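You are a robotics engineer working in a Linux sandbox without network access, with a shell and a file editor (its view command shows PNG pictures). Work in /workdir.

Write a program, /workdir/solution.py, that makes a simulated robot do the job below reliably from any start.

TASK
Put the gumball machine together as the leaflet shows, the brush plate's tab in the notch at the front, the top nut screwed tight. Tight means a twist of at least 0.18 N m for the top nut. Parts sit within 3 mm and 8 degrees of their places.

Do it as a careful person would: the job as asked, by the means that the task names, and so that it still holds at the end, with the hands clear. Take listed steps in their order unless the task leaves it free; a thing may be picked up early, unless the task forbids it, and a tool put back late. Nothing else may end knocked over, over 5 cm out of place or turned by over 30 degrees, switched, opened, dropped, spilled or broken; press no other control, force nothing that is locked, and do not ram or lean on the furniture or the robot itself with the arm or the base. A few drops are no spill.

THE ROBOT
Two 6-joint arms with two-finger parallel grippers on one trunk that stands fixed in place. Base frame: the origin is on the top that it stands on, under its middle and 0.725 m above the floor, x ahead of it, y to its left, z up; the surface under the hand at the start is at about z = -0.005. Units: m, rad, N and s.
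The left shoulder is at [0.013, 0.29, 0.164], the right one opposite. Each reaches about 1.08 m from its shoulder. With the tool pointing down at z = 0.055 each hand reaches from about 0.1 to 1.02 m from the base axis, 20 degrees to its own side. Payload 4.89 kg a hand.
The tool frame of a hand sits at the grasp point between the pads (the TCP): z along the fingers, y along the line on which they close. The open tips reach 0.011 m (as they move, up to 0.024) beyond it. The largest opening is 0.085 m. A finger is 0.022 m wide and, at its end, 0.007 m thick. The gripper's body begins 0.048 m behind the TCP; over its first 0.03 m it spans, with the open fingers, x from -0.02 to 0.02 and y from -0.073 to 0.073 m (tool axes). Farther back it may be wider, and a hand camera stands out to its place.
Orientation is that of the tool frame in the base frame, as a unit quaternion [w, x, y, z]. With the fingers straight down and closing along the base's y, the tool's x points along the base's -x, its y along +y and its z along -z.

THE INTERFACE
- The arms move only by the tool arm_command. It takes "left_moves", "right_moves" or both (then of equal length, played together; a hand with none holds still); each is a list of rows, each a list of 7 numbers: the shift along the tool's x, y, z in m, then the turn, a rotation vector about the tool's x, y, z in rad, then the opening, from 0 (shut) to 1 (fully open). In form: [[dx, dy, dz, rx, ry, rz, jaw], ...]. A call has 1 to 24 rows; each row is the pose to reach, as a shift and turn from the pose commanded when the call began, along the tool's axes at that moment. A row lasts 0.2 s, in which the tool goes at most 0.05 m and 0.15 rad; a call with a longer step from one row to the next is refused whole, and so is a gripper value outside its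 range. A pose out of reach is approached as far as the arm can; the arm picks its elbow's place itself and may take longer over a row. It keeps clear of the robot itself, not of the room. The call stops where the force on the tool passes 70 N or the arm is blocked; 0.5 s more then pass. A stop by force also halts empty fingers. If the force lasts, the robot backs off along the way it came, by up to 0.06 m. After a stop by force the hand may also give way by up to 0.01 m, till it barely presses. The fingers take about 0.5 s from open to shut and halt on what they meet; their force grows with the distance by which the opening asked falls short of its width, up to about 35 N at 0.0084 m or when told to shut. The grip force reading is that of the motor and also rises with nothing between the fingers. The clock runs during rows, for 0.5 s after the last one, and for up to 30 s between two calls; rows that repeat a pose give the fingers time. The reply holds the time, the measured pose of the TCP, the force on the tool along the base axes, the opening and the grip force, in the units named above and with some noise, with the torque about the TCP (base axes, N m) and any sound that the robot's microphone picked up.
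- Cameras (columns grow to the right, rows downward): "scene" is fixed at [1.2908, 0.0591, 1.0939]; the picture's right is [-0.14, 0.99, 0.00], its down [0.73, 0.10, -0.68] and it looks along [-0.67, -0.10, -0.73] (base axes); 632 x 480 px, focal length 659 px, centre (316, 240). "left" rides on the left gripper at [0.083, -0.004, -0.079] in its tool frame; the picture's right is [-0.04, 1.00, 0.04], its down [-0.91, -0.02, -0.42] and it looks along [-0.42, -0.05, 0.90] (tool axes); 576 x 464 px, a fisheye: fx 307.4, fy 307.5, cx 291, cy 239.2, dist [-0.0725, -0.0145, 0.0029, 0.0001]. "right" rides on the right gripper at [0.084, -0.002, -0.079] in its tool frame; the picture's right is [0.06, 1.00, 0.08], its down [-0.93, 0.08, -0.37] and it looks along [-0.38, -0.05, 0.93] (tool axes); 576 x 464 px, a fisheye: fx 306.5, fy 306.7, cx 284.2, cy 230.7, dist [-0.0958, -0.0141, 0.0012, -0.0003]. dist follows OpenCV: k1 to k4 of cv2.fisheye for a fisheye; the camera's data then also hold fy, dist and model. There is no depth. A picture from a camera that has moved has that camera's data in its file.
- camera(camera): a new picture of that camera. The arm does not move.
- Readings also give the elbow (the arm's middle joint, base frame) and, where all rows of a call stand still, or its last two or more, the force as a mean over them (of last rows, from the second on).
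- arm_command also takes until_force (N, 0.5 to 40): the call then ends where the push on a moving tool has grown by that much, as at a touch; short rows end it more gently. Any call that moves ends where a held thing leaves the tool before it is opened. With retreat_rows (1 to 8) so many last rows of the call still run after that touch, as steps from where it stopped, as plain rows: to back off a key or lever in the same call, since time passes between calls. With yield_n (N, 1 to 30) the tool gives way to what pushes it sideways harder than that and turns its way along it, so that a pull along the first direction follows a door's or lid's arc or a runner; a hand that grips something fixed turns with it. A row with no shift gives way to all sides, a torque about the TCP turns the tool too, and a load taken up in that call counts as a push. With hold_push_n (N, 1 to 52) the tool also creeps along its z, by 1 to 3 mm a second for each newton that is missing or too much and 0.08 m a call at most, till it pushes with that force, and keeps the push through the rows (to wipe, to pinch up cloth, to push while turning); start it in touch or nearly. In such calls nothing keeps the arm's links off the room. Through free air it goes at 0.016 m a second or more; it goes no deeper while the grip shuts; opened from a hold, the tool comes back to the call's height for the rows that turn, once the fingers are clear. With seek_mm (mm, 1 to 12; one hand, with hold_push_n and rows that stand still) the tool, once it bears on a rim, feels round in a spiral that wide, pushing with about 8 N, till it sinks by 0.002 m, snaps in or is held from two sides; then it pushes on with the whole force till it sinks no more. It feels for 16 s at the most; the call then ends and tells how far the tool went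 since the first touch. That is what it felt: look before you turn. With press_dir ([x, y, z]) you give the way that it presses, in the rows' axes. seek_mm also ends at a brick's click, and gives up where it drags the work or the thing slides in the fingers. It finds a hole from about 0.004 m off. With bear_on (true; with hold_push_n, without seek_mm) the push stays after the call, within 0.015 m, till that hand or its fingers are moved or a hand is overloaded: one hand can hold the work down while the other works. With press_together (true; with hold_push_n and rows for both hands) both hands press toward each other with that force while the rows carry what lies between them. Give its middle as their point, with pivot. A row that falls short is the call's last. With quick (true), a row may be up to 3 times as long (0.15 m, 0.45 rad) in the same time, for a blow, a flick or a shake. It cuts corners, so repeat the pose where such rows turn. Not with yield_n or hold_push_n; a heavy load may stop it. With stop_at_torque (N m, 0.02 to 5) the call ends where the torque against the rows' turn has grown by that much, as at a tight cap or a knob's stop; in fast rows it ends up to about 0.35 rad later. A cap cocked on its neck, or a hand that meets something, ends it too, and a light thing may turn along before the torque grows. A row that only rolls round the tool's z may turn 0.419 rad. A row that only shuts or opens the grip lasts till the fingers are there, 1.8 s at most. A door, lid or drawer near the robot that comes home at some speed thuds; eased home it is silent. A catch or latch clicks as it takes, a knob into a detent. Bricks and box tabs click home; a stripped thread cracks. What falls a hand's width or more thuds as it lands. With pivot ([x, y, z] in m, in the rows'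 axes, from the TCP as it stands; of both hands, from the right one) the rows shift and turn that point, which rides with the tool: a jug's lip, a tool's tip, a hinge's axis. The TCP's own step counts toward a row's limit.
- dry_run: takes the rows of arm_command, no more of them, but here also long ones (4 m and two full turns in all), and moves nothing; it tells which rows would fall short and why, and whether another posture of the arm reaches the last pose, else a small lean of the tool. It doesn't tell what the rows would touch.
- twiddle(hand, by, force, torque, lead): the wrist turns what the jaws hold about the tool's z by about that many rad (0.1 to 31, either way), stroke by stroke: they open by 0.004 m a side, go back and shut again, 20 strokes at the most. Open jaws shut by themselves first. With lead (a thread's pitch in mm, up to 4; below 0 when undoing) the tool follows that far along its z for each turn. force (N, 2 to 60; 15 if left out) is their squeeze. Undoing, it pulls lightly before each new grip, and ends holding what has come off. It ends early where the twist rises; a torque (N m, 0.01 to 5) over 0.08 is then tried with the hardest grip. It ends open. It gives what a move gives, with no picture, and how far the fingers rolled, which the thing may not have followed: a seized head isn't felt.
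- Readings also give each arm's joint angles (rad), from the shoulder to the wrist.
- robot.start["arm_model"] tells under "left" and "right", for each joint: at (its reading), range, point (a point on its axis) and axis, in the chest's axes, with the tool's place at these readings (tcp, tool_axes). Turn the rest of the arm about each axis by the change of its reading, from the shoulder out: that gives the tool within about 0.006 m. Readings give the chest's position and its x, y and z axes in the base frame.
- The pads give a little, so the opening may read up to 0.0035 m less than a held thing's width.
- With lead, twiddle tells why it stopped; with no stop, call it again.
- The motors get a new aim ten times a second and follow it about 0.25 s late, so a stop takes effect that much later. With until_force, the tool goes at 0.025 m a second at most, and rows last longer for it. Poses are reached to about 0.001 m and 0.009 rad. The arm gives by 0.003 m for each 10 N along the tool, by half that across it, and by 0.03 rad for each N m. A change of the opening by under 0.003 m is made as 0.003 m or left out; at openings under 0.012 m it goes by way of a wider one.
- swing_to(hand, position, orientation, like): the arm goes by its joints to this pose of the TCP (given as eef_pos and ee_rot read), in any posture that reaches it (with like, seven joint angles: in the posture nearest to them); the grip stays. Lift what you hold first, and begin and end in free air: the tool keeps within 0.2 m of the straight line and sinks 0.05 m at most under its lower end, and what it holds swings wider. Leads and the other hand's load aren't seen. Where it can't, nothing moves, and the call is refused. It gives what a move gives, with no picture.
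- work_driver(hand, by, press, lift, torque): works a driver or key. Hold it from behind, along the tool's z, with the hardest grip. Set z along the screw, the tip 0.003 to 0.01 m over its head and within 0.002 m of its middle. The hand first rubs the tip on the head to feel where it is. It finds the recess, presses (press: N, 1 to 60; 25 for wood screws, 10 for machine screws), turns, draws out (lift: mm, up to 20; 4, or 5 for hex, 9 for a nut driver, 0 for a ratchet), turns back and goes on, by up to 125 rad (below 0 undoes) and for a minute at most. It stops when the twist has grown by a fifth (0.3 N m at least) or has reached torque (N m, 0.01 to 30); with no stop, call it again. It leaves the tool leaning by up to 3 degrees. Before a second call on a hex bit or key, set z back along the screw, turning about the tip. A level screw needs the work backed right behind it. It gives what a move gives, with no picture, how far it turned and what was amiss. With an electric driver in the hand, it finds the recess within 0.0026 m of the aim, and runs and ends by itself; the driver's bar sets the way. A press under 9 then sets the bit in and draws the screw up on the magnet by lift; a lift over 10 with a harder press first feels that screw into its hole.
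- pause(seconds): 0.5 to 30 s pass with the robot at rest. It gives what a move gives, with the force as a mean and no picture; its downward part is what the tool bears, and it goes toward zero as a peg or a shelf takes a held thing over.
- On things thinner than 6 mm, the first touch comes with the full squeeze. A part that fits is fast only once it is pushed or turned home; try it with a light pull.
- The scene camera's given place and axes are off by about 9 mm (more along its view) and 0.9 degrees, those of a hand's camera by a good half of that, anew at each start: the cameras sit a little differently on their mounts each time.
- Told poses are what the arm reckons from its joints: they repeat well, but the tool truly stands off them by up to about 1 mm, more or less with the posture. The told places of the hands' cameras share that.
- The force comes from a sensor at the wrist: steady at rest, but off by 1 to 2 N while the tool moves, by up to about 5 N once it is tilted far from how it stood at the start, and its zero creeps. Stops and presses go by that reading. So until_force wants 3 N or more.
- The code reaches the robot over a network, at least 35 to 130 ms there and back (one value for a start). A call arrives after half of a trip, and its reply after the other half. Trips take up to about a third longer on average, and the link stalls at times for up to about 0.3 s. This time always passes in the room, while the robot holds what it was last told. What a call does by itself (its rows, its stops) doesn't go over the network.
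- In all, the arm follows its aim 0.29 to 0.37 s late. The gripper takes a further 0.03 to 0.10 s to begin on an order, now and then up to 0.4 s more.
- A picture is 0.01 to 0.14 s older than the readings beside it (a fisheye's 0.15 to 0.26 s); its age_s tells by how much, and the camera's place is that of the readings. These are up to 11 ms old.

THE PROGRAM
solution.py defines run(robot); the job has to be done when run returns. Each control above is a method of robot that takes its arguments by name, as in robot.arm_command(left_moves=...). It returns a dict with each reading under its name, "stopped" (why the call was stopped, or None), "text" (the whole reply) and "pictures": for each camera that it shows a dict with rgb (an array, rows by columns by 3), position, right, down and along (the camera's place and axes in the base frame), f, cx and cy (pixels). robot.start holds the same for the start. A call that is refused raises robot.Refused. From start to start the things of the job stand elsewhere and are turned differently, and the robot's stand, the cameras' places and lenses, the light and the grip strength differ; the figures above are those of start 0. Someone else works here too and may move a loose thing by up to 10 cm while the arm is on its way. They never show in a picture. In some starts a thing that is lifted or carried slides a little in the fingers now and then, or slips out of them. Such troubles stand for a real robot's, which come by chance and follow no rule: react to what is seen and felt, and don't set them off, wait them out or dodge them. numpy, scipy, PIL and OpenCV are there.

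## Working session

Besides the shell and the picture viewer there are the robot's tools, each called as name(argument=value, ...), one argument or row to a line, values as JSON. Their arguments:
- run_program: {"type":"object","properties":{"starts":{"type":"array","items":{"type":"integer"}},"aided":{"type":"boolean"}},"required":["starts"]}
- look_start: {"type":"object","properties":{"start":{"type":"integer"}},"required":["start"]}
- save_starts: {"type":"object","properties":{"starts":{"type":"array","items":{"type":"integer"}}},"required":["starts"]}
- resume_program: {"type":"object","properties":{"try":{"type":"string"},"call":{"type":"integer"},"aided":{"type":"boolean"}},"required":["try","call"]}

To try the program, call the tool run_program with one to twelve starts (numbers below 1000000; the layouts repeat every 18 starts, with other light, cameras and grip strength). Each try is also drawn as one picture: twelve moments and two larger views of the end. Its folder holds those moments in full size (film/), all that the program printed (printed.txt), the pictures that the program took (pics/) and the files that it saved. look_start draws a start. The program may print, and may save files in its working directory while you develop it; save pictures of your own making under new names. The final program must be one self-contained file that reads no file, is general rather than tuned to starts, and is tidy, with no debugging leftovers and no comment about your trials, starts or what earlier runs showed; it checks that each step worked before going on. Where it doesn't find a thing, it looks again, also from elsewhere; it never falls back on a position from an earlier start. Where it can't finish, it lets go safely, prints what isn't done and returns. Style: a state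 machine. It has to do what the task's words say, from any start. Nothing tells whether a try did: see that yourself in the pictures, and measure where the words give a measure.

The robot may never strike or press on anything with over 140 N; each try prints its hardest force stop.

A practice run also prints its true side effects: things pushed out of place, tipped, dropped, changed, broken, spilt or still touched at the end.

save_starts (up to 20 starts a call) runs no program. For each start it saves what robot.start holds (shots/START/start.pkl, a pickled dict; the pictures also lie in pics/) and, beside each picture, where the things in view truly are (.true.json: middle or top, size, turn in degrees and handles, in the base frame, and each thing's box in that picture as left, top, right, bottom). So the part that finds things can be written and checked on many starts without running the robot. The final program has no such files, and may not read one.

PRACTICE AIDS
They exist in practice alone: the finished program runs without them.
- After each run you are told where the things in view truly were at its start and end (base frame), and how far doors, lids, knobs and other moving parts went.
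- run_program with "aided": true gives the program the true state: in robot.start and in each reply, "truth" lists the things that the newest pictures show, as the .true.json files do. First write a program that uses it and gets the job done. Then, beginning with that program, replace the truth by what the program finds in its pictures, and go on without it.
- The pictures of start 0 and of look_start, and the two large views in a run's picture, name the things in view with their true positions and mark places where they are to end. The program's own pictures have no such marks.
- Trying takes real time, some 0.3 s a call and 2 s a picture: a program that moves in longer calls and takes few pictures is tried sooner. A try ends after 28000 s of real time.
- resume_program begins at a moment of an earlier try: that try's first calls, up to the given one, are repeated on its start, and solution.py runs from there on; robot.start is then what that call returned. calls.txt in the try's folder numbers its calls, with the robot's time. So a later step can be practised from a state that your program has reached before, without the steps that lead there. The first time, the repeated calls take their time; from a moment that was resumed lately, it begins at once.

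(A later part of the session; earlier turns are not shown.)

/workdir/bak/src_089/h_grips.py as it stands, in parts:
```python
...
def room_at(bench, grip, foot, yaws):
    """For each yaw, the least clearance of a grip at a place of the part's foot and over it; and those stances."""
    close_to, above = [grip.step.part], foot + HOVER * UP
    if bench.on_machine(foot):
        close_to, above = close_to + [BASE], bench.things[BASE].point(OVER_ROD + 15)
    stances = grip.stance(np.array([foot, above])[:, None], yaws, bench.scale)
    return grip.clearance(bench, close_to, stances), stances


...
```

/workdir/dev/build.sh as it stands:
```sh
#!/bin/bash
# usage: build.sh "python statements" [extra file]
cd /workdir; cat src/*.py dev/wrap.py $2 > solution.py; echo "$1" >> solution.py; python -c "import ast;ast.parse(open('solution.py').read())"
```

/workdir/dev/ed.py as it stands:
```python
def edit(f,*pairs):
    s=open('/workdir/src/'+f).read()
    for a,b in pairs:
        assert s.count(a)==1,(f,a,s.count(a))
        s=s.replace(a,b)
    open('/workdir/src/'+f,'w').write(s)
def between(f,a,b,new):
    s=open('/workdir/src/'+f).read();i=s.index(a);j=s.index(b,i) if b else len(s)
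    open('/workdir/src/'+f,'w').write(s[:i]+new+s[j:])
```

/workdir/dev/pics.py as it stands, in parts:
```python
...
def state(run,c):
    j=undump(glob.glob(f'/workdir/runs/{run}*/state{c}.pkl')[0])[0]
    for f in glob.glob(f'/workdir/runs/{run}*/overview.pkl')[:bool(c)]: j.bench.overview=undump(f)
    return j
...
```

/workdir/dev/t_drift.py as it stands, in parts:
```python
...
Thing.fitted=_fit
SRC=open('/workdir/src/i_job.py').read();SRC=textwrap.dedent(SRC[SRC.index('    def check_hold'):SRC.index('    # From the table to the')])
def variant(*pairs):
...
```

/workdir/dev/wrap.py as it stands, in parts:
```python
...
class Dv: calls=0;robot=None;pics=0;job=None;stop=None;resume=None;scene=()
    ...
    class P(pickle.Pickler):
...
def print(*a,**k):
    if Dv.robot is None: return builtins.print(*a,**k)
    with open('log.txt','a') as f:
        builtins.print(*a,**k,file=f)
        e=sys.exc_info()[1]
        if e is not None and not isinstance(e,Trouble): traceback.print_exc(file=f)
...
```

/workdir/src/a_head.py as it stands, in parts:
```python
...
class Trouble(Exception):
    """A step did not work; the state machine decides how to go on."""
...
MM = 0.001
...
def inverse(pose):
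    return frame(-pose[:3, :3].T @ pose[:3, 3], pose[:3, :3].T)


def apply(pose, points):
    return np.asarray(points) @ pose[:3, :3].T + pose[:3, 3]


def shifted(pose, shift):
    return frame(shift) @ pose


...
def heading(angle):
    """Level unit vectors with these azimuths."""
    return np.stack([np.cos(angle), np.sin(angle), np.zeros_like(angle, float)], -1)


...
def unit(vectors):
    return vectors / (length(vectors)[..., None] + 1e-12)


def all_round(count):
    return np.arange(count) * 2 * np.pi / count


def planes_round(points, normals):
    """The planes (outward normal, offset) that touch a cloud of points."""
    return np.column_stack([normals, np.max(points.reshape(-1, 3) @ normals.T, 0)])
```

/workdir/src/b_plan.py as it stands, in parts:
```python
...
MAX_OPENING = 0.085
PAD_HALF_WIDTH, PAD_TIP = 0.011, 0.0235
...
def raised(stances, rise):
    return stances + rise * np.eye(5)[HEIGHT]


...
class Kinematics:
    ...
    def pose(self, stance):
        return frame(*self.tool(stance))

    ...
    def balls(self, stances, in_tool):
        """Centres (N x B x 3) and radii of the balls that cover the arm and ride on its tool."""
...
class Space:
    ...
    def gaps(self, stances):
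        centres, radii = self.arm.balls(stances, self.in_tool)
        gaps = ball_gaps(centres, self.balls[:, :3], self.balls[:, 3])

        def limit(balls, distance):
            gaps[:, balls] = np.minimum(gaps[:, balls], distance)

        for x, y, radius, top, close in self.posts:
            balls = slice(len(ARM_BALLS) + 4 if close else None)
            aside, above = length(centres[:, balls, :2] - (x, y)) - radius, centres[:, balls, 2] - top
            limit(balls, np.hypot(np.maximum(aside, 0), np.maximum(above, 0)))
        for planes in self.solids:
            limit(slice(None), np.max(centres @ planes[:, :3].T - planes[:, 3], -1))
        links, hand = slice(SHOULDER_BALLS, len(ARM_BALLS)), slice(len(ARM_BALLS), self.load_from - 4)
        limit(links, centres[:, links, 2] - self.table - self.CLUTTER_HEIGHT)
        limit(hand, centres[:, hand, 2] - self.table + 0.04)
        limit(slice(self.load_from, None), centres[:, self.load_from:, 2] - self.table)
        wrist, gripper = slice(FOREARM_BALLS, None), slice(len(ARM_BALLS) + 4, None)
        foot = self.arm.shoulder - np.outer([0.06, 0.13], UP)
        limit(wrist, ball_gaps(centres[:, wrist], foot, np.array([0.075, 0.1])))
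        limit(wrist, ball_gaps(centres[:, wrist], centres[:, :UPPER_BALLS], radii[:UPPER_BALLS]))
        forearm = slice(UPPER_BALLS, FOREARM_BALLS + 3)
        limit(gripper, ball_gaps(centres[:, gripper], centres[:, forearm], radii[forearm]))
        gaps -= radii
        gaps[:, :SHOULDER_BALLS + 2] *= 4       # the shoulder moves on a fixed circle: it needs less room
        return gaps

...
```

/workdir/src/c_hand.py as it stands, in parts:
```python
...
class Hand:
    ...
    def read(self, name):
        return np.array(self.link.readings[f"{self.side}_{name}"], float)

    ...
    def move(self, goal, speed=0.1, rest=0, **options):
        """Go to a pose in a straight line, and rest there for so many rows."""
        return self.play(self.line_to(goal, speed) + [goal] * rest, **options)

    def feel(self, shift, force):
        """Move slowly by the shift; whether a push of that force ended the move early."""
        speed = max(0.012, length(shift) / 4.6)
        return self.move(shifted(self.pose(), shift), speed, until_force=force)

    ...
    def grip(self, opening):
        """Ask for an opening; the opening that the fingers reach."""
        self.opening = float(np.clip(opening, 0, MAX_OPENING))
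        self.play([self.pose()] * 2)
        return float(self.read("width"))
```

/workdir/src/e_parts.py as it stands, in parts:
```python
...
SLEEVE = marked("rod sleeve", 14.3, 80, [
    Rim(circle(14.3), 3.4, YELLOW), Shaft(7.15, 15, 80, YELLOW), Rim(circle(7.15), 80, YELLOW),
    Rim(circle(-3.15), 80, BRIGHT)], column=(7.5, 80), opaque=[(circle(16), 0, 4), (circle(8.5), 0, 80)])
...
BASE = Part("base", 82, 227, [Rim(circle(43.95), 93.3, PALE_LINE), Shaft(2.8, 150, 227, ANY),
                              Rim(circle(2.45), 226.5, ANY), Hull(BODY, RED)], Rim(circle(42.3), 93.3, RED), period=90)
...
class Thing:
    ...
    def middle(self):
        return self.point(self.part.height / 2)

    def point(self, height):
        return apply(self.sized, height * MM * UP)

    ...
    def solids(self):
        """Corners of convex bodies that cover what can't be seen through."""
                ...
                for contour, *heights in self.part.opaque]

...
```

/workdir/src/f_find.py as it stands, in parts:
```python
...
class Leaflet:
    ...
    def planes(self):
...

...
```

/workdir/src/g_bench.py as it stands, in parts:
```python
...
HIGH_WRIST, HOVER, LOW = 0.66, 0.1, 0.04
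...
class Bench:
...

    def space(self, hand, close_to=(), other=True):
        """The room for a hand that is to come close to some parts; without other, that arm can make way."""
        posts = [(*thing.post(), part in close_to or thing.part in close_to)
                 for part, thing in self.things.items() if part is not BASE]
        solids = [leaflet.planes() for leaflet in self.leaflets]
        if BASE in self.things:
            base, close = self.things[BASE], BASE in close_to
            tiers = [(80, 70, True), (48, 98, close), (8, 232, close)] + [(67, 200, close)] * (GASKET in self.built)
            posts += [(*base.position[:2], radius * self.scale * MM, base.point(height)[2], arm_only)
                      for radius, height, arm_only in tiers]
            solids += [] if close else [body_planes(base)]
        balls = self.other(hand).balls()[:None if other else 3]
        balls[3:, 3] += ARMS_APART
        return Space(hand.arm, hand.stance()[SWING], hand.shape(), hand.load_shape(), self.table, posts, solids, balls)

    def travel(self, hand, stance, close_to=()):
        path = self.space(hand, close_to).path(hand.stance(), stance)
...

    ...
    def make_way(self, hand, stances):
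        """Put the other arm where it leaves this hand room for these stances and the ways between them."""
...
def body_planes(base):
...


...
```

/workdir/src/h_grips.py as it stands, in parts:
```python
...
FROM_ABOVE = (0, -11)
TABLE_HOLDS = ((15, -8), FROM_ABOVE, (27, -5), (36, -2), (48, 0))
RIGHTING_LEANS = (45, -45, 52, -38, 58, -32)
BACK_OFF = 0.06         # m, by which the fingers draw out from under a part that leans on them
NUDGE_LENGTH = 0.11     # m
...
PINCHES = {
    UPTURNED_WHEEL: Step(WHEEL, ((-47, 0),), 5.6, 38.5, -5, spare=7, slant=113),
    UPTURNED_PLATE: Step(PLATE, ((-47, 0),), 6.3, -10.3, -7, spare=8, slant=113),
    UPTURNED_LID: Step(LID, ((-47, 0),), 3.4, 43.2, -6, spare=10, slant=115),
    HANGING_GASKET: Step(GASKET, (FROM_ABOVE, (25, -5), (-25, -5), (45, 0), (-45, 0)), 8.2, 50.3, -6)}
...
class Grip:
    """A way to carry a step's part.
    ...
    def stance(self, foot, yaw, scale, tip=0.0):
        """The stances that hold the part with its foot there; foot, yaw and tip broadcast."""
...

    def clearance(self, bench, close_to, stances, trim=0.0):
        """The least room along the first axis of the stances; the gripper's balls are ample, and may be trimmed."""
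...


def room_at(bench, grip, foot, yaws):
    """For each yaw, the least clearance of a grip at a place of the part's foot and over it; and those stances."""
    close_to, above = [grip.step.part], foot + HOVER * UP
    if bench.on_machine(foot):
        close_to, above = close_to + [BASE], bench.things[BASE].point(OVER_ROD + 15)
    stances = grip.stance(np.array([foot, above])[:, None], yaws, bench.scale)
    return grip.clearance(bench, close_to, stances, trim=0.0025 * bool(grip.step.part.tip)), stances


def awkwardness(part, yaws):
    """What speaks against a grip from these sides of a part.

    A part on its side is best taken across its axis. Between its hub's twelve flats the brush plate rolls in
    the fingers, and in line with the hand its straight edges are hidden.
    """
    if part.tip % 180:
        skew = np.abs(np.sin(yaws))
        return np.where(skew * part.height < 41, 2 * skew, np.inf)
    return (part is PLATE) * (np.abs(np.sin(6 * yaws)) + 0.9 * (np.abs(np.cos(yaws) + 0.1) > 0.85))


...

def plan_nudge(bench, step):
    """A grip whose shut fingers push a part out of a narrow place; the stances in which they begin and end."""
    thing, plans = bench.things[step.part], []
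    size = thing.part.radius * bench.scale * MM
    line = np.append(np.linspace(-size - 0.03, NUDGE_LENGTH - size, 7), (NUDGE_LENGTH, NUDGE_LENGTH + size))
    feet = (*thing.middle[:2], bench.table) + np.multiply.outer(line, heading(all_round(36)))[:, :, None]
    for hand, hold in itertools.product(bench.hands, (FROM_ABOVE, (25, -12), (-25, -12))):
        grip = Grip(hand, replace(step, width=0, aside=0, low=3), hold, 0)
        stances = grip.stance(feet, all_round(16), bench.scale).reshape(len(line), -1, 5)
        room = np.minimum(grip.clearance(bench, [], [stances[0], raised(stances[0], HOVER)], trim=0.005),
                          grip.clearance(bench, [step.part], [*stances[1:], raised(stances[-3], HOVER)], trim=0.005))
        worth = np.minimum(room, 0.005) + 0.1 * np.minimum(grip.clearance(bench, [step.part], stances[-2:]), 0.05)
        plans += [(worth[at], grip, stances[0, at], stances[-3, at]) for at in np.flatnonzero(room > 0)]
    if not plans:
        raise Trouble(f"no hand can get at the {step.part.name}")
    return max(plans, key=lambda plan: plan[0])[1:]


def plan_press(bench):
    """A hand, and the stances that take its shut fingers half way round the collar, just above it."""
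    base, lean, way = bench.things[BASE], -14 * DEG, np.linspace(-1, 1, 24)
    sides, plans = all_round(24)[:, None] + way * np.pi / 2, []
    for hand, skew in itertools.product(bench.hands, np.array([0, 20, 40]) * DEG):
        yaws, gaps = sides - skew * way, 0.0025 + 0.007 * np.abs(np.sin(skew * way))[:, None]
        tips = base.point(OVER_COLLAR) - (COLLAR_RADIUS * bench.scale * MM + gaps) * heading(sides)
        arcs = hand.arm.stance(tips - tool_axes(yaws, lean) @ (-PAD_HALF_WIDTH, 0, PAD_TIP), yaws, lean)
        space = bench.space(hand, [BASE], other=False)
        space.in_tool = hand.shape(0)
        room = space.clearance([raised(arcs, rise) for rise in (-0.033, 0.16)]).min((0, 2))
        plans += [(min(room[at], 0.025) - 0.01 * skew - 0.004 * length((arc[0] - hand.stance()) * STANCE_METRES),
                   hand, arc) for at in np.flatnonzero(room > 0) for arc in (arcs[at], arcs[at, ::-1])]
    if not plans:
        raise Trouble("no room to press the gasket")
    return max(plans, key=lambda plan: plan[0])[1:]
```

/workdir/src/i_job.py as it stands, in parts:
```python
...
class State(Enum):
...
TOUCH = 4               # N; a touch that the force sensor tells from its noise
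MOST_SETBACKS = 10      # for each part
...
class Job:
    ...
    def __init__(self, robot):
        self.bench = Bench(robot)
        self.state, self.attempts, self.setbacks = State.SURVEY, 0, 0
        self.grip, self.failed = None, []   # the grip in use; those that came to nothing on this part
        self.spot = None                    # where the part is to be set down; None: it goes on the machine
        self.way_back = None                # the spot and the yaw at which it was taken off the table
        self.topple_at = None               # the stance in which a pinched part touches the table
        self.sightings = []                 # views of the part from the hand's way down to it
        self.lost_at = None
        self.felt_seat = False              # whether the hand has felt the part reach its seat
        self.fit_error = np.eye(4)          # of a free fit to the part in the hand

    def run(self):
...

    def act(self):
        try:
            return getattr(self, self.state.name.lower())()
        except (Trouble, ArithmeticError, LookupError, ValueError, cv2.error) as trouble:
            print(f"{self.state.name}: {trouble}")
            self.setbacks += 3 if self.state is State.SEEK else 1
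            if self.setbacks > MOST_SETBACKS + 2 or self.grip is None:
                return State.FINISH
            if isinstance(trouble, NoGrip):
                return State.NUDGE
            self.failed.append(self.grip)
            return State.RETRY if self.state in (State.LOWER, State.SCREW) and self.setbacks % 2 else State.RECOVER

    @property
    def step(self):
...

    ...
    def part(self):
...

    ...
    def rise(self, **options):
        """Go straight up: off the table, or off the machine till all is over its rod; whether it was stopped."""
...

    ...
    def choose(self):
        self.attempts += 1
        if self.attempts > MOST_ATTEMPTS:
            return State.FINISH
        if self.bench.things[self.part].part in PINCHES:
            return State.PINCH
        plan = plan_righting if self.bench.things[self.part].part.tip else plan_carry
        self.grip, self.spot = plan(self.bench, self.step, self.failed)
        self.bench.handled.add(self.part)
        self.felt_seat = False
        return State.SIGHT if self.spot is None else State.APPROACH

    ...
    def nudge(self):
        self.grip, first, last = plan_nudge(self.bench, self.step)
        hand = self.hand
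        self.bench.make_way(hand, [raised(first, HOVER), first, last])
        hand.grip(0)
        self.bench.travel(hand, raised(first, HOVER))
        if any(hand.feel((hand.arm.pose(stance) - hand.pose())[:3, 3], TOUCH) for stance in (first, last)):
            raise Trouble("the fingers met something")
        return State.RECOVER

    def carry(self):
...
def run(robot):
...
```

```bash
cd /workdir && awk '/^--- /{p=($2>=219 && $2<=228)} p' runs/090_start760/replies.txt | grep -E "^---|left_eef_pos|left_force|left_width|stopped" | cut -c1-150 | paste -s | sed 's/---/\n/g'; python dev/pics.py 090_start760 69 70
```

```text
 219 arm_command {}	left_eef_pos: [0.0767, 0.18, 0.4176]	left_force: [0.4, -0.2, 0.5]	left_width: 0.0848	
 220 arm_command {}	left_eef_pos: [0.5326, -0.2803, 0.1198]	left_force: [0.6, 0.1, 1.3]	left_width: 0.0848	
 221 camera {'camera': 'left'}	
 222 arm_command {}	left_eef_pos: [0.5325, -0.2803, 0.1199]	left_force: [0.5, 0.2, 1.4]	left_width: 0.0372	
 223 arm_command {}	left_eef_pos: [0.5294, -0.2825, 0.0449]	left_force: [0.7, -0.3, 1.2]	left_width: 0.0372	
 224 arm_command {'until_force': 4}	left_eef_pos: [0.5295, -0.2824, 0.0191]	left_force: [0.5, 0.2, 2.7]	left_width: 0.0372	
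 225 arm_command {}	left_eef_pos: [0.5266, -0.2851, 0.0205]	left_force: [-5.5, -6.5, 3.9]	left_width: 0.0135	
 226 arm_command {}	left_eef_pos: [0.5295, -0.2823, 0.0587]	left_force: [1.1, -0.4, 0.8]	left_width: 0.0135	
 227 arm_command {}	left_eef_pos: [0.4103, -0.2558, 0.0603]	left_force: [1.0, -0.4, 1.0]	left_width: 0.0135	
 228 camera {'camera': 'left'}
```

View /tmp/v.png

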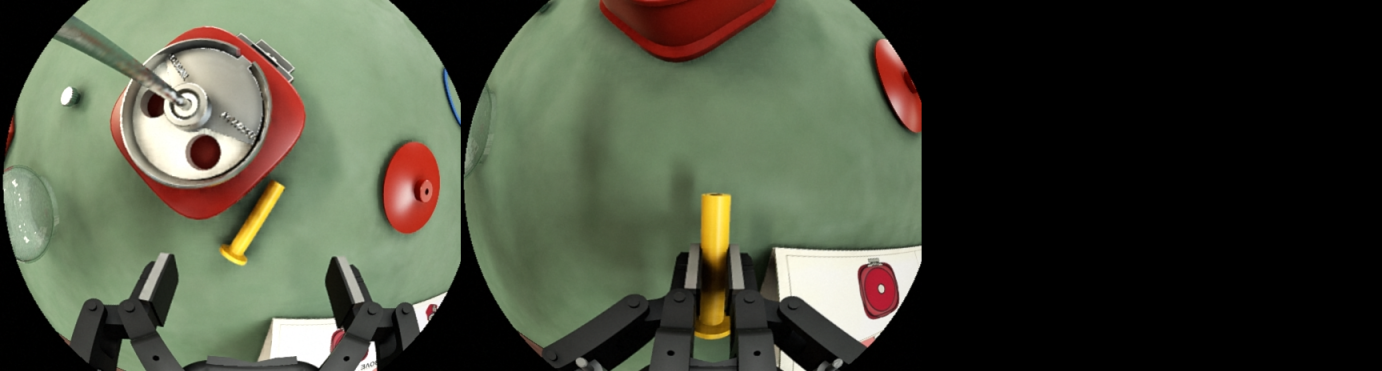

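```bash
cd /workdir && python - <<'EOF'
exec(open('/workdir/dev/ed.py').read())
edit('h_grips.py',("stances, trim=0.0025 * bool(grip.step.part.tip)), stances","stances), stances"),("skew * part.height < 41","skew * part.height < 24"))
EOF
dev/build.sh "Dv.resume=('089_start760',218);Dv.stop=(2,'SIGHT')"
```

```text
(no output)
```

resume_program(
  try="089_start760",
  call=218,
  aided=true,
)

```text
start 760: the program ran to its end; ended at 771 s after 102 calls; force stops 0; side effects: none; picture: runs/091_start760/film.png
truly, at the start (base frame, m): candy wheel middle [0.716, -0.394, 0.008], turned -66.0 degrees; brush plate middle [0.785, -0.167, 0.003], turned -48.0 degrees; rod sleeve middle [0.495, -0.259, 0.036], turned -133.0 degrees; gasket middle [0.699, -0.649, -0.002], turned 154.0 degrees; globe middle [0.542, 0.045, 0.054], turned -3.0 degrees; gumball machine lid middle [0.555, -0.48, 0.01], turned -31.0 degrees; top nut middle [0.689, -0.059, 0.006], turned 88.0 degrees; gumball machine base middle [0.63, -0.251, 0.113], turned 41.0 degrees; thumb nut middle [0.503, 0.286, 0.007], turned -40.0 degrees; scrap tray middle [0.707, 0.275, 0.007], turned 116.0 degrees; thumb nut middle [0.529, 0.345, 0.007], turned -26.0 degrees
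truly, at the end (base frame, m): candy wheel middle [0.626, -0.247, 0.083], turned -79.0 degrees; brush plate middle [0.637, -0.258, 0.089], turned 41.0 degrees; rod sleeve middle [0.396, -0.144, 0.036], turned 158.0 degrees; gasket middle [0.699, -0.649, -0.002], turned 154.0 degrees; globe middle [0.542, 0.045, 0.054], turned -3.0 degrees; gumball machine lid middle [0.555, -0.48, 0.01], turned -31.0 degrees; top nut middle [0.689, -0.059, 0.006], turned 88.0 degrees; gumball machine base middle [0.63, -0.251, 0.113], turned 41.0 degrees; leaflet middle [0.271, -0.487, 0.124], turned 79.0 degrees
```

```bash
cd /workdir && cut -c1-200 runs/091_start760/log.txt | head -70
```

```text
[call 218 t 495 real 0] 2 CHOOSE
CHOOSE: no hand can stand the rod sleeve up
    grip left (31, -3) 0 yaws 172 518 room 29 
[call 218 t 495 real 3] 2 NUDGE
    feel False h 2.6 df [ 0.5 -0.5  1.7]
    feel True h 2.9 df [-1.9 -1.2 -0.8]
NUDGE: the fingers met something
[call 224 t 524 real 31] 2 RECOVER
[call 229 t 530 real 43] 2 SEEK
    fit base pic 70 agree 0.79 seen 2.00 shift [ 1.  -0.3  0.5] yaw -0.1 true-est [-1. -0.  0.] tall -1 yaw -1
    find rod sleeve pic 70 False
    find rod sleeve pic 70 False
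    find rod sleeve pic 71 ('0.56', 95.3, array([ 0.5376, -0.2592,  0.0034]), array([ 0.2534, -0.9629, -0.0924]), 'true-est [-1. -2.  1.] tall -39 yaw 2')
    find rod sleeve pic 73 ('0.81', 95.3, array([ 0.5376, -0.2606,  0.0034]), array([ 0.2644, -0.96  , -0.0924]), 'true-est [-1. -0.  1.] tall -39 yaw 2')
[call 242 t 568 real 83] 2 CHOOSE
CHOOSE: no hand can stand the rod sleeve up
    grip left (25, -12) 0 yaws 0 0 room 0 
[call 242 t 568 real 86] 2 NUDGE
    feel False h 12.2 df [-0.4  0.5  0.4]
    feel False h 11.4 df [ 0.1 -0.8  0.2]
[call 248 t 601 real 115] 2 RECOVER
[call 253 t 608 real 120] 2 SEEK
    fit base pic 75 agree 0.73 seen 2.00 shift [-0.1  0.4  0.2] yaw 0.2 true-est [-1. -1.  1.] tall -1 yaw -1
    find rod sleeve pic 75 ('0.80', 95.3, array([ 0.5053, -0.1429,  0.0034]), array([ 0.3051, -0.9478, -0.0924]), 'true-est [-0. -2.  1.] tall -39 yaw 2')
    find rod sleeve pic 75 ('0.80', 95.3, array([ 0.5053, -0.1429,  0.0034]), array([ 0.3051, -0.9478, -0.0924]), 'true-est [-0. -2.  1.] tall -39 yaw 2')
    find rod sleeve pic 77 ('0.73', 95.3, array([ 0.5047, -0.1437,  0.0034]), array([ 0.3118, -0.9456, -0.0924]), 'true-est [ 0. -1.  1.] tall -39 yaw 2')
[call 264 t 640 real 148] 2 CHOOSE
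    grip right (15, -8) 0 yaws 108 108 room 37 [ 0.4506 -0.1177]
[call 264 t 640 real 152] 2 APPROACH
    fit rod sleeve pic 78 agree 0.82 seen 1.00 shift [ 0.2 -0.   0. ] yaw -0.1 true-est [ 0. -1.  1.] tall -39 yaw 2
    fit rod sleeve pic 79 agree 0.81 seen 1.00 shift [-0.5  0.1  0. ] yaw 0.0 true-est [ 1. -1.  1.] tall -39 yaw 2
[call 268 t 651 real 160] 2 GRASP
[call 272 t 658 real 165] 2 STAND_UP
[call 273 t 660 real 167] 2 SET_DOWN
    route [[0.5, -0.14, 0.03, 1.89], [0.45, -0.12, 0.03, 1.89], [0.45, -0.12, 0.03, 1.89]]
    hold pic 80 agree 0.00 free 0.05 slide [0. 0. 0.] turn [0. 0. 0.] true-est [  1.  -1. -30.] tall -39 yaw 110
    feel True h -0.1 df [-0.1 -0.4  0.2]
[call 280 t 673 real 181] 2 SEEK
    fit base pic 82 agree 0.82 seen 1.95 shift [-0.1 -0.5  0.8] yaw -0.5 true-est [-1. -0.  0.] tall -1 yaw -0
    find rod sleeve pic 82 False
    find rod sleeve pic 82 False
    find rod sleeve pic 83 ('0.82', 95.3, array([ 0.4517, -0.1182,  0.0034]), array([ 0.3123, -0.9455, -0.0924]), 'true-est [-1. -1.  1.] tall -39 yaw 2')
    find rod sleeve pic 85 ('0.75', 95.3, array([ 0.4513, -0.1182,  0.0034]), array([ 0.3108, -0.946 , -0.0924]), 'true-est [-0. -1.  1.] tall -39 yaw 2')
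[call 290 t 697 real 207] 2 CHOOSE
    grip left (58, np.float64(-5.158223813130508)) 0 yaws 108 90 room 26 [ 0.3973 -0.1442]
[call 290 t 697 real 209] 2 APPROACH
    fit rod sleeve pic 86 agree 0.86 seen 1.00 shift [-0.2  0.8  0. ] yaw -0.3 true-est [ 0. -2.  1.] tall -39 yaw 2
    fit rod sleeve pic 87 agree 0.87 seen 1.00 shift [-1.2  1.7  0. ] yaw 0.2 true-est [ 1. -3.  1.] tall -39 yaw 2
[call 296 t 713 real 222] 2 GRASP
[call 300 t 720 real 227] 2 STAND_UP
[call 302 t 728 real 238] 2 SET_DOWN
    route [[0.45, -0.11, 0.03, 1.9], [0.4, -0.14, 0.03, 1.57], [0.4, -0.14, 0.03, 1.57]]
    hold pic 88 agree 0.81 free 0.85 slide [-0.4  0.4 -0.7] turn [ 0.5 -0.3  0.9] true-est [-1.  1.  3.] tall -1
    feel True h -1.1 df [0.7 0.1 1.2]
[call 309 t 740 real 253] 2 SEEK
    fit base pic 90 agree 0.78 seen 1.96 shift [ 0.4 -0.4  1.8] yaw -0.2 true-est [-1.  0. -1.] tall -1 yaw -0
    find rod sleeve pic 90 ('0.85', 0.0, array([ 0.3963, -0.1433,  0.0343]), array([0., 0., 1.]), 'true-est [-0. -1.  2.] tall -1')
    find rod sleeve pic 90 ('0.85', 0.0, array([ 0.3963, -0.1433,  0.0343]), array([0., 0., 1.]), 'true-est [-0. -1.  2.] tall -1')
    find rod sleeve pic 92 ('0.86', 0.0, array([ 0.3958, -0.1433,  0.0343]), array([0., 0., 1.]), 'true-est [ 0. -1.  2.] tall -1')
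[call 320 t 771 real 283] 2 CHOOSE
    grip right (31, -3) 0 yaws 330 675 room 62 
[call 320 t 771 real 283] 2 SIGHT
```

```bash
cd /workdir && python - <<'EOF'
exec(open('/workdir/dev/ed.py').read())
edit('a_head.py',("""    return np.column_stack([normals, np.max(points.reshape(-1, 3) @ normals.T, 0)])
""","""    return np.column_stack([normals, np.max(points.reshape(-1, 3) @ normals.T, 0)])


def outside_of(planes, points):
    return np.max(points @ planes[:, :3].T - planes[:, 3], -1)
"""))
edit('b_plan.py',("np.max(centres @ planes[:, :3].T - planes[:, 3], -1))","outside_of(planes, centres))"))
between('h_grips.py','def plan_nudge','def plan_press','''def plan_nudge(bench, step):
    """A grip whose shut fingers push a part out of a narrow place; the stances in which they begin and end."""
    thing, ways, plans = bench.things[step.part], heading(all_round(36)), []
    swept = thing.balls()[:, None, None, :3] + np.multiply.outer(np.linspace(0, NUDGE_LENGTH, 12), ways)
    gaps = np.min([outside_of(planes, swept) for planes in bench.solids()], (0, 1))
    ways = ways[gaps.min(0) > min(gaps[0, 0], 0.02) - 0.002]
    size = thing.part.radius * bench.scale * MM
    line = np.append(np.linspace(-size - 0.03, NUDGE_LENGTH - size, 7), (NUDGE_LENGTH, NUDGE_LENGTH + size))
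    feet = (*thing.middle[:2], bench.table) + np.multiply.outer(line, ways)[:, :, None]
    for hand, hold in itertools.product(bench.hands, (FROM_ABOVE, (25, -12), (-25, -12))):
        grip = Grip(hand, replace(step, width=0, aside=0, low=3), hold, 0)
        stances = grip.stance(feet, all_round(16), bench.scale).reshape(len(line), -1, 5)
        room = np.minimum(grip.clearance(bench, [], [stances[0], raised(stances[0], HOVER)], trim=0.005),
                          grip.clearance(bench, [step.part], [*stances[1:], raised(stances[-3], HOVER)], trim=0.005))
        worth = np.minimum(room, 0.005) + 0.1 * np.minimum(grip.clearance(bench, [step.part], stances[-2:]), 0.05)
        plans += [(worth[at], grip, stances[0, at], stances[-3, at]) for at in np.flatnonzero(room > 0)]
    if not plans:
        raise Trouble(f"no hand can get at the {step.part.name}")
    return max(plans, key=lambda plan: plan[0])[1:]


''')
edit('g_bench.py',("""        solids = [leaflet.planes() for leaflet in self.leaflets]
        if BASE in self.things:
""","""        if BASE in self.things:
"""),("""            solids += [] if close else [body_planes(base)]
""",""),
("""self.table, posts, solids, balls)
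""","""self.table, posts,
                     self.solids(close_to), balls)
"""),
("""    def space(self, hand, close_to=(), other=True):""","""    def solids(self, close_to=()):
        bodies = [body_planes(self.things[BASE])] if BASE in self.things and BASE not in close_to else []
        return bodies + [leaflet.planes() for leaflet in self.leaflets]

    def space(self, hand, close_to=(), other=True):"""))
edit('i_job.py',("""            if self.setbacks > MOST_SETBACKS + 2 or self.grip is None:
                return State.FINISH
            if isinstance(trouble, NoGrip):
                return State.NUDGE
""","""            if isinstance(trouble, NoGrip):
                return State.NUDGE
            if self.setbacks > MOST_SETBACKS + 2 or self.grip is None:
                return State.FINISH
"""),
("""        if any(hand.feel((hand.arm.pose(stance) - hand.pose())[:3, 3], TOUCH) for stance in (first, last)):
            raise Trouble("the fingers met something")
        return State.RECOVER
""","""        for stance in (first, last):
            if hand.feel((hand.arm.pose(stance) - hand.pose())[:3, 3], TOUCH):
                break
        self.lost_at = np.append(hand.pose()[:2, 3], self.bench.table)
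        self.rise()
        hand.grip(MAX_OPENING)
        return State.SEEK
"""),
("""            return State.FINISH
        if self.bench.things[self.part].part in PINCHES:""","""            return State.FINISH
        self.bench.handled.add(self.part)
        if self.bench.things[self.part].part in PINCHES:"""),
("""        self.bench.handled.add(self.part)
        self.felt_seat = False""","""        self.felt_seat = False"""))
EOF
cat > dev/p_near.py <<'EOF'

def probe(j):
    # push the lying part against the base first (dev only)
    b=j.bench;t=b.things[j.part];B=j.base;P=body_planes(B)
    n=unit(P[np.argmax(t.middle@P[:,:3].T-P[:,3]),:3]*(1,1,0));gap=outside_of(P,t.middle)
    best=None
    for h in b.hands:
      for hold in ((25,-12),(-25,-12),(0,-11)):
        g=Grip(h,replace(j.step,width=0,aside=0,low=3),hold,0)
        st=g.stance(np.array([(*t.middle[:2],b.table)])[:,None]+np.outer((.035,-gap+.02),n)[:,None],all_round(24),b.scale)
        r=g.clearance(b,[j.part],[*st,raised(st[0],HOVER)],.005);k=r.argmax()
        if best is None or r[k]>best[0]: best=r[k],g,st[:,k]
    r,j.grip,st=best;print('pre-push room',r);h=j.hand
    b.make_way(h,[raised(st[0],HOVER),*st]);h.grip(0);b.travel(h,raised(st[0],HOVER))
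    for s in st: h.feel((h.arm.pose(s)-h.pose())[:3,3],4)
    h.move(shifted(h.pose(),.01*n));j.rise();h.grip(MAX_OPENING);j.lost_at=np.append(t.middle[:2],b.table);j.state=State.SEEK
    j.run()
EOF
dev/build.sh "Dv.resume=('089_start760',218);Dv.stop=(2,'APPROACH')" dev/p_near.py
```

```text
(no output)
```

resume_program(
  try="089_start760",
  call=218,
  aided=true,
)

```text
start 760: the program ran to its end; ended at 828 s after 96 calls; force stops 0; side effects: none; picture: runs/092_start760/film.png
truly, at the start (base frame, m): candy wheel middle [0.716, -0.394, 0.008], turned -66.0 degrees; brush plate middle [0.785, -0.167, 0.003], turned -48.0 degrees; rod sleeve middle [0.495, -0.259, 0.036], turned -133.0 degrees; gasket middle [0.699, -0.649, -0.002], turned 154.0 degrees; globe middle [0.542, 0.045, 0.054], turned -3.0 degrees; gumball machine lid middle [0.555, -0.48, 0.01], turned -31.0 degrees; top nut middle [0.689, -0.059, 0.006], turned 88.0 degrees; gumball machine base middle [0.63, -0.251, 0.113], turned 41.0 degrees; thumb nut middle [0.503, 0.286, 0.007], turned -40.0 degrees; scrap tray middle [0.707, 0.275, 0.007], turned 116.0 degrees; thumb nut middle [0.529, 0.345, 0.007], turned -26.0 degrees
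truly, at the end (base frame, m): candy wheel middle [0.626, -0.246, 0.083], turned -79.0 degrees; brush plate middle [0.637, -0.258, 0.089], turned 40.0 degrees; rod sleeve middle [0.481, -0.155, 0.004], turned -119.0 degrees; gasket middle [0.699, -0.649, -0.002], turned 154.0 degrees; globe middle [0.542, 0.045, 0.054], turned -3.0 degrees; gumball machine lid middle [0.555, -0.48, 0.01], turned -31.0 degrees; top nut middle [0.689, -0.059, 0.006], turned 88.0 degrees; gumball machine base middle [0.63, -0.251, 0.113], turned 41.0 degrees; leaflet middle [0.271, -0.487, 0.124], turned 79.0 degrees
```

```bash
cd /workdir && cut -c1-200 runs/092_start760/log.txt | head -70
```

```text
pre-push room 0.016379761995940666
    feel False h 3.3 df [-0.1 -0.3  0.6]
    feel True h 2.5 df [-1.1 -0.5 -0.7]
[call 227 t 524 real 31] 2 SEEK
    fit base pic 70 agree 0.83 seen 2.00 shift [0.2 0.  0.8] yaw -0.1 true-est [-0. -1.  0.] tall -1 yaw -1
    find rod sleeve pic 70 False
    find rod sleeve pic 70 False
    find rod sleeve pic 71 False
    find rod sleeve pic 72 False
    find rod sleeve pic 73 False
    find rod sleeve pic 74 False
    find rod sleeve pic 75 False
    find rod sleeve pic 76 ('0.52', 95.3, array([ 0.5451, -0.266 ,  0.0034]), array([ 0.5934, -0.7996, -0.0924]), 'true-est [-0. -1.  1.] tall -39 yaw 2')
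    find rod sleeve pic 78 ('0.71', 95.3, array([ 0.5456, -0.2672,  0.0034]), array([ 0.5956, -0.7979, -0.0924]), 'true-est [-1.  0.  1.] tall -39 yaw 2')
[call 255 t 625 real 137] 2 CHOOSE
CHOOSE: no hand can stand the rod sleeve up
    grip left (25, -12) 0 yaws 0 0 room 0 
[call 255 t 625 real 140] 2 NUDGE
    feel False h 2.9 df [ 0.  -0.4  0.5]
    feel True h 3.5 df [ 0.1  0.6 -0.1]
[call 261 t 648 real 159] 2 SEEK
    fit base pic 80 agree 0.82 seen 2.00 shift [0.4 0.1 0.8] yaw -0.2 true-est [-1. -1.  0.] tall -1 yaw -0
    find rod sleeve pic 80 False
    find rod sleeve pic 80 False
    find rod sleeve pic 81 False
    find rod sleeve pic 82 ('0.55', 95.3, array([ 0.5392, -0.2583,  0.0034]), array([ 0.5969, -0.7969, -0.0924]), 'true-est [-0. -1.  1.] tall -39 yaw 2')
    find rod sleeve pic 84 ('0.69', 95.3, array([ 0.5398, -0.2593,  0.0034]), array([ 0.5998, -0.7948, -0.0924]), 'true-est [-1.  0.  1.] tall -39 yaw 2')
[call 280 t 709 real 217] 2 CHOOSE
CHOOSE: no hand can stand the rod sleeve up
    grip left (25, -12) 0 yaws 0 0 room 0 
[call 280 t 709 real 219] 2 NUDGE
    feel False h 11.5 df [-0.4  0.1  0.1]
    feel True h 12.3 df [0.7 0.1 0.2]
[call 287 t 738 real 246] 2 SEEK
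    fit base pic 86 agree 0.91 seen 2.00 shift [ 0.1 -1.9  0.6] yaw 0.4 true-est [-1.  1.  0.] tall -1 yaw -1
    find rod sleeve pic 86 ('0.55', 95.3, array([ 0.5317, -0.2501,  0.0034]), array([ 0.6039, -0.7917, -0.0924]), 'true-est [-1.  0.  1.] tall -39 yaw 2')
    find rod sleeve pic 86 ('0.55', 95.3, array([ 0.5317, -0.2501,  0.0034]), array([ 0.6039, -0.7917, -0.0924]), 'true-est [-1.  0.  1.] tall -39 yaw 2')
    find rod sleeve pic 88 ('0.72', 95.3, array([ 0.5322, -0.2499,  0.0034]), array([ 0.6004, -0.7943, -0.0924]), 'true-est [-1. -0.  1.] tall -39 yaw 2')
[call 296 t 761 real 273] 2 CHOOSE
CHOOSE: no hand can stand the rod sleeve up
    grip left (-25, -12) 0 yaws 0 0 room 0 
[call 296 t 761 real 275] 2 NUDGE
    feel False h 2.4 df [-0.2  0.3  0.3]
    feel False h 2.9 df [ 0.5 -0.8 -0.6]
[call 303 t 795 real 307] 2 SEEK
    fit base pic 90 agree 0.80 seen 2.00 shift [0.3 1.5 0.5] yaw -0.2 true-est [-1. -0.  0.] tall -1 yaw -1
    find rod sleeve pic 90 ('0.76', 95.3, array([ 0.4818, -0.1538,  0.0034]), array([ 0.8562, -0.5083, -0.0924]), 'true-est [-1. -1.  1.] tall -39 yaw 2')
    find rod sleeve pic 90 ('0.76', 95.3, array([ 0.4818, -0.1538,  0.0034]), array([ 0.8562, -0.5083, -0.0924]), 'true-est [-1. -1.  1.] tall -39 yaw 2')
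    find rod sleeve pic 92 ('0.82', 95.3, array([ 0.4814, -0.1541,  0.0034]), array([ 0.8571, -0.5068, -0.0924]), 'true-est [-0. -1.  1.] tall -39 yaw 2')
[call 314 t 828 real 338] 2 CHOOSE
    grip left (0, -11) 0 yaws -31 -91 room 49 [ 0.4274 -0.1281]
[call 314 t 828 real 342] 2 APPROACH
```

```bash
cd /workdir && python - <<'EOF'
exec(open('/workdir/dev/ed.py').read())
edit('h_grips.py',("itertools.product(bench.hands, (FROM_ABOVE, (25, -12), (-25, -12)))","itertools.product(bench.hands, NUDGE_HOLDS)"),
("worth = np.minimum(room, 0.005) + 0.1 * np.minimum(grip.clearance","worth = np.minimum(room, 0.01) + 0.1 * np.minimum(grip.clearance"),
("""RIGHTING_LEANS = (45""","""NUDGE_HOLDS = ((0, -18), (25, -16), (-25, -16))
RIGHTING_LEANS = (45"""))
EOF
dev/build.sh "Dv.resume=('092_start760',255);Dv.stop=(2,'APPROACH')"
```

```text
(no output)
```

resume_program(
  try="092_start760",
  call=255,
  aided=true,
)

```text
start 760: the program ran to its end; ended at 808 s after 54 calls; force stops 0; side effects: none; picture: runs/093_start760/film.png
truly, at the start (base frame, m): candy wheel middle [0.716, -0.394, 0.008], turned -66.0 degrees; brush plate middle [0.785, -0.167, 0.003], turned -48.0 degrees; rod sleeve middle [0.495, -0.259, 0.036], turned -133.0 degrees; gasket middle [0.699, -0.649, -0.002], turned 154.0 degrees; globe middle [0.542, 0.045, 0.054], turned -3.0 degrees; gumball machine lid middle [0.555, -0.48, 0.01], turned -31.0 degrees; top nut middle [0.689, -0.059, 0.006], turned 88.0 degrees; gumball machine base middle [0.63, -0.251, 0.113], turned 41.0 degrees; thumb nut middle [0.503, 0.286, 0.007], turned -40.0 degrees; scrap tray middle [0.707, 0.275, 0.007], turned 116.0 degrees; thumb nut middle [0.529, 0.345, 0.007], turned -26.0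 degrees
truly, at the end (base frame, m): candy wheel middle [0.626, -0.247, 0.083], turned -79.0 degrees; brush plate middle [0.637, -0.258, 0.089], turned 40.0 degrees; rod sleeve middle [0.52, -0.128, 0.004], turned -171.0 degrees; gasket middle [0.699, -0.649, -0.002], turned 154.0 degrees; globe middle [0.542, 0.045, 0.054], turned -3.0 degrees; gumball machine lid middle [0.555, -0.48, 0.01], turned -31.0 degrees; top nut middle [0.689, -0.059, 0.006], turned 88.0 degrees; gumball machine base middle [0.63, -0.251, 0.113], turned 41.0 degrees; thumb nut middle [0.503, 0.286, 0.007], turned -40.0 degrees; leaflet middle [0.271, -0.487, 0.124], turned 79.0 degrees; scrap tray middle [0.707, 0.275, 0.007], turned 116.0 degrees
```

```bash
cd /workdir && cut -c1-200 runs/093_start760/log.txt | head -40; (python dev/t_nudge.py 0 9 > /tmp/n0.txt 2>&1 & python dev/t_nudge.py 1 9 > /tmp/n1.txt 2>&1; wait); cat /tmp/n0.txt /tmp/n1.txt | tr ' ' '\n' | grep : | sed -E 's/^(.)[0-9]*:(.).*/\1\2/' | sort | uniq -c; grep -v "^0" /tmp/n0.txt /tmp/n1.txt
```

```text
[call 255 t 625 real 0] 2 CHOOSE
CHOOSE: no hand can stand the rod sleeve up
    grip left (25, -12) 0 yaws 0 0 room 0 
[call 255 t 625 real 3] 2 NUDGE
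    feel False h 2.8 df [0.2 0.4 0.2]
    feel True h 3.0 df [-0.3 -0.2  0.1]
[call 261 t 648 real 23] 2 SEEK
    fit base pic 80 agree 0.81 seen 2.00 shift [0.1 0.1 0.6] yaw -0.1 true-est [-0. -1.  0.] tall -1 yaw -0
    find rod sleeve pic 80 ('0.61', 95.3, array([ 0.5277, -0.2426,  0.0034]), array([ 0.5871, -0.8042, -0.0924]), 'true-est [ 0. -1.  1.] tall -39 yaw 2')
    find rod sleeve pic 80 ('0.61', 95.3, array([ 0.5277, -0.2426,  0.0034]), array([ 0.5871, -0.8042, -0.0924]), 'true-est [ 0. -1.  1.] tall -39 yaw 2')
    find rod sleeve pic 82 ('0.73', 95.3, array([ 0.5279, -0.243 ,  0.0034]), array([ 0.5917, -0.8009, -0.0924]), 'true-est [ 0. -1.  1.] tall -39 yaw 2')
[call 273 t 686 real 55] 2 CHOOSE
CHOOSE: no hand can stand the rod sleeve up
    grip left (25, -16) 0 yaws 0 0 room 0 
[call 273 t 686 real 57] 2 NUDGE
    feel False h 11.5 df [ 0.  -0.2 -0.2]
    feel True h 12.2 df [-3.9  0.2  0. ]
[call 281 t 718 real 83] 2 SEEK
    fit base pic 84 agree 0.87 seen 2.00 shift [0.  0.  0.2] yaw 0.1 true-est [-1. -1.  1.] tall -1 yaw -1
    find rod sleeve pic 84 ('0.51', 95.3, array([ 0.5343, -0.2355,  0.0034]), array([ 0.2683, -0.9589, -0.0924]), 'true-est [ 1. -2.  2.] tall -35 yaw 6')
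    find rod sleeve pic 84 ('0.51', 95.3, array([ 0.5343, -0.2355,  0.0034]), array([ 0.2683, -0.9589, -0.0924]), 'true-est [ 1. -2.  2.] tall -35 yaw 6')
    find rod sleeve pic 86 ('0.79', 95.3, array([ 0.5358, -0.2377,  0.0034]), array([ 0.2711, -0.9581, -0.0924]), 'true-est [-1.  1.  2.] tall -35 yaw 6')
[call 291 t 746 real 108] 2 CHOOSE
CHOOSE: no hand can stand the rod sleeve up
    grip left (-25, -16) 0 yaws 0 0 room 0 
[call 291 t 746 real 111] 2 NUDGE
    feel False h 11.4 df [0.3 0.  0.2]
    feel False h 12.0 df [-0.1 -0.3 -0.5]
[call 299 t 778 real 142] 2 SEEK
    fit base pic 88 agree 0.90 seen 2.00 shift [ 0.6 -1.7  0.8] yaw 0.2 true-est [-1.  1.  0.] tall -1 yaw -1
    find rod sleeve pic 88 ('0.77', 95.3, array([ 0.5207, -0.1272,  0.0034]), array([-0.0476, -0.9946, -0.0924]), 'true-est [-1. -1.  1.] tall -39 yaw 12')
    find rod sleeve pic 88 ('0.77', 95.3, array([ 0.5207, -0.1272,  0.0034]), array([-0.0476, -0.9946, -0.0924]), 'true-est [-1. -1.  1.] tall -39 yaw 12')
    find rod sleeve pic 90 ('0.70', 95.3, array([ 0.5198, -0.1272,  0.0034]), array([-0.046 , -0.9947, -0.0924]), 'true-est [ 0. -1.  1.] tall -39 yaw 12')
[call 309 t 808 real 170] 2 CHOOSE
    grip right (0, -11) 0 yaws 87 87 room 32 [ 0.4325 -0.1058]
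[call 309 t 808 real 173] 2 APPROACH
     36 nL
      5 nN
      8 nR
      5 nX
     45 sL
     24 sN
     23 sR
     16 sX
```

```bash
cd /workdir && awk '/^--- /{p=(($2>=257 && $2<=260)||($2>=277&&$2<=280))} p' runs/093_start760/replies.txt | grep -E "^---|left_eef_pos|left_force|left_ee_rot|left_moment|stopped" | cut -c1-250 | paste -s | sed 's/---/\n/g'; python - <<'EOF'
exec(open('/workdir/dev/pics.py').read())
for c in (255,273):
    j=state('093_start760',c);b=j.bench;B=j.base
    g,a,z=plan_nudge(b,j.step);t=b.things[SLEEVE]
    print([ (apply(inverse(B.sized),t.point(h))*1e3).round(1) for h in (0,40,80)])
    print([(apply(inverse(B.sized),apply(g.hand.arm.pose(s),(0,0,PAD_TIP)))*1e3).round(1) for s in (a,z)],(inverse(B.pose)@g.hand.arm.pose(a))[:3,:3].T.round(2).tolist())
EOF
```

```text
 257 arm_command {}	left_eef_pos: [0.5688, -0.3383, 0.121]	left_ee_rot: [-0.043, 0.957, 0.19, 0.215]	left_force: [0.5, -0.1, 0.9]	left_moment: [0.01, 0.13, 0.0]	
 258 arm_command {'until_force': 4}	left_eef_pos: [0.5676, -0.3398, 0.0209]	left_ee_rot: [-0.043, 0.957, 0.19, 0.215]	left_force: [0.7, 0.3, 1.1]	left_moment: [-0.05, 0.18, -0.01]	
 259 arm_command {'until_force': 4}	left_eef_pos: [0.5436, -0.2961, 0.0211]	left_ee_rot: [-0.044, 0.957, 0.191, 0.214]	left_force: [0.4, 0.1, 1.2]	left_moment: [-0.03, 0.16, -0.02]	stopped in row 10 (left hand): the force on the tool changed by as much as was asked; the commanded pose now lies on the row's line, as far along as the tool got	
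 260 arm_command {}	left_eef_pos: [0.5435, -0.2955, 0.1682]	left_ee_rot: [-0.043, 0.957, 0.19, 0.215]	left_force: [0.1, 0.6, 0.4]	left_moment: [-0.07, 0.07, -0.07]	
 277 arm_command {}	left_eef_pos: [0.5259, -0.3232, 0.122]	left_ee_rot: [0.211, -0.189, 0.958, 0.04]	left_force: [0.2, 0.6, 1.2]	left_moment: [-0.1, 0.13, -0.04]	
 278 arm_command {'until_force': 4}	left_eef_pos: [0.5272, -0.3231, 0.0208]	left_ee_rot: [0.211, -0.189, 0.958, 0.04]	left_force: [0.2, 0.4, 1.0]	left_moment: [-0.05, 0.08, -0.02]	
 279 arm_command {'until_force': 4}	left_eef_pos: [0.515, -0.2662, 0.0216]	left_ee_rot: [0.21, -0.189, 0.958, 0.04]	left_force: [-3.7, 0.6, 1.0]	left_moment: [-0.04, 0.11, 0.0]	stopped in row 12 (left hand): the force on the tool changed by as much as was asked; the commanded pose now lies on the row's line, as far along as the tool got	
 280 arm_command {}	left_eef_pos: [0.5159, -0.2658, 0.1578]	left_ee_rot: [0.21, -0.189, 0.958, 0.039]	left_force: [0.6, 0.1, 0.2]	left_moment: [-0.01, 0.09, -0.02]
[array([-83.4, -75.4,  16.2]), array([-39. , -79.2,  12.1]), array([  5.4, -82.9,   8. ])]
[array([  37.2, -101. ,    8. ]), array([-107.9,  -71.4,    8. ])] [[0.3, 0.86, 0.42], [0.95, -0.33, 0.0], [0.14, 0.4, -0.91]]
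[array([-114.8,  -72.6,   16.2]), array([-70.4, -76.4,  12.1]), array([-25.9, -80.2,   8. ])]
[array([  -4.2, -124. ,    8. ]), array([-130.6,  -46.8,    8. ])] [[-0.29, -0.86, -0.42], [-0.95, 0.32, 0.0], [0.14, 0.4, -0.91]]
```

```bash
cd /workdir && python - <<'EOF'
exec(open('/workdir/dev/ed.py').read())
edit('h_grips.py',("""    swept = thing.balls()[:, None, None, :3] + np.multiply.outer(np.linspace(0, NUDGE_LENGTH, 12), ways)
    gaps = np.min([outside_of(planes, swept) for planes in bench.solids()], (0, 1))
    ways = ways[gaps.min(0) > min(gaps[0, 0], 0.02) - 0.002]
""","""    axis = np.linspace(thing.position, thing.point(thing.part.height), 5)
    swept = axis[:, None] + np.multiply.outer(np.linspace(0, NUDGE_LENGTH, 12), ways)[:, None]
    gaps = np.min([outside_of(planes, swept) for planes in bench.solids()], 0)
    ways = ways[np.all(gaps > np.minimum(gaps[0], 0.02) - 0.001, (0, 1))]
"""))
EOF
dev/build.sh "Dv.resume=('092_start760',255);Dv.stop=(2,'APPROACH')"
```

```text
(no output)
```

resume_program(
  try="092_start760",
  call=255,
  aided=true,
)

```text
start 760: the program ran to its end; ended at 759 s after 44 calls; force stops 0; side effects: none; picture: runs/094_start760/film.png
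truly, at the start (base frame, m): candy wheel middle [0.716, -0.394, 0.008], turned -66.0 degrees; brush plate middle [0.785, -0.167, 0.003], turned -48.0 degrees; rod sleeve middle [0.495, -0.259, 0.036], turned -133.0 degrees; gasket middle [0.699, -0.649, -0.002], turned 154.0 degrees; globe middle [0.542, 0.045, 0.054], turned -3.0 degrees; gumball machine lid middle [0.555, -0.48, 0.01], turned -31.0 degrees; top nut middle [0.689, -0.059, 0.006], turned 88.0 degrees; gumball machine base middle [0.63, -0.251, 0.113], turned 41.0 degrees; thumb nut middle [0.503, 0.286, 0.007], turned -40.0 degrees; scrap tray middle [0.707, 0.275, 0.007], turned 116.0 degrees; thumb nut middle [0.529, 0.345, 0.007], turned -26.0 degrees
truly, at the end (base frame, m): candy wheel middle [0.626, -0.247, 0.083], turned -79.0 degrees; brush plate middle [0.637, -0.258, 0.089], turned 41.0 degrees; rod sleeve middle [0.545, -0.267, 0.004], turned -141.0 degrees; gasket middle [0.699, -0.649, -0.002], turned 154.0 degrees; globe middle [0.542, 0.045, 0.054], turned -3.0 degrees; gumball machine lid middle [0.555, -0.48, 0.01], turned -31.0 degrees; top nut middle [0.689, -0.059, 0.006], turned 88.0 degrees; leaflet middle [0.271, -0.487, 0.124], turned 79.0 degrees
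```

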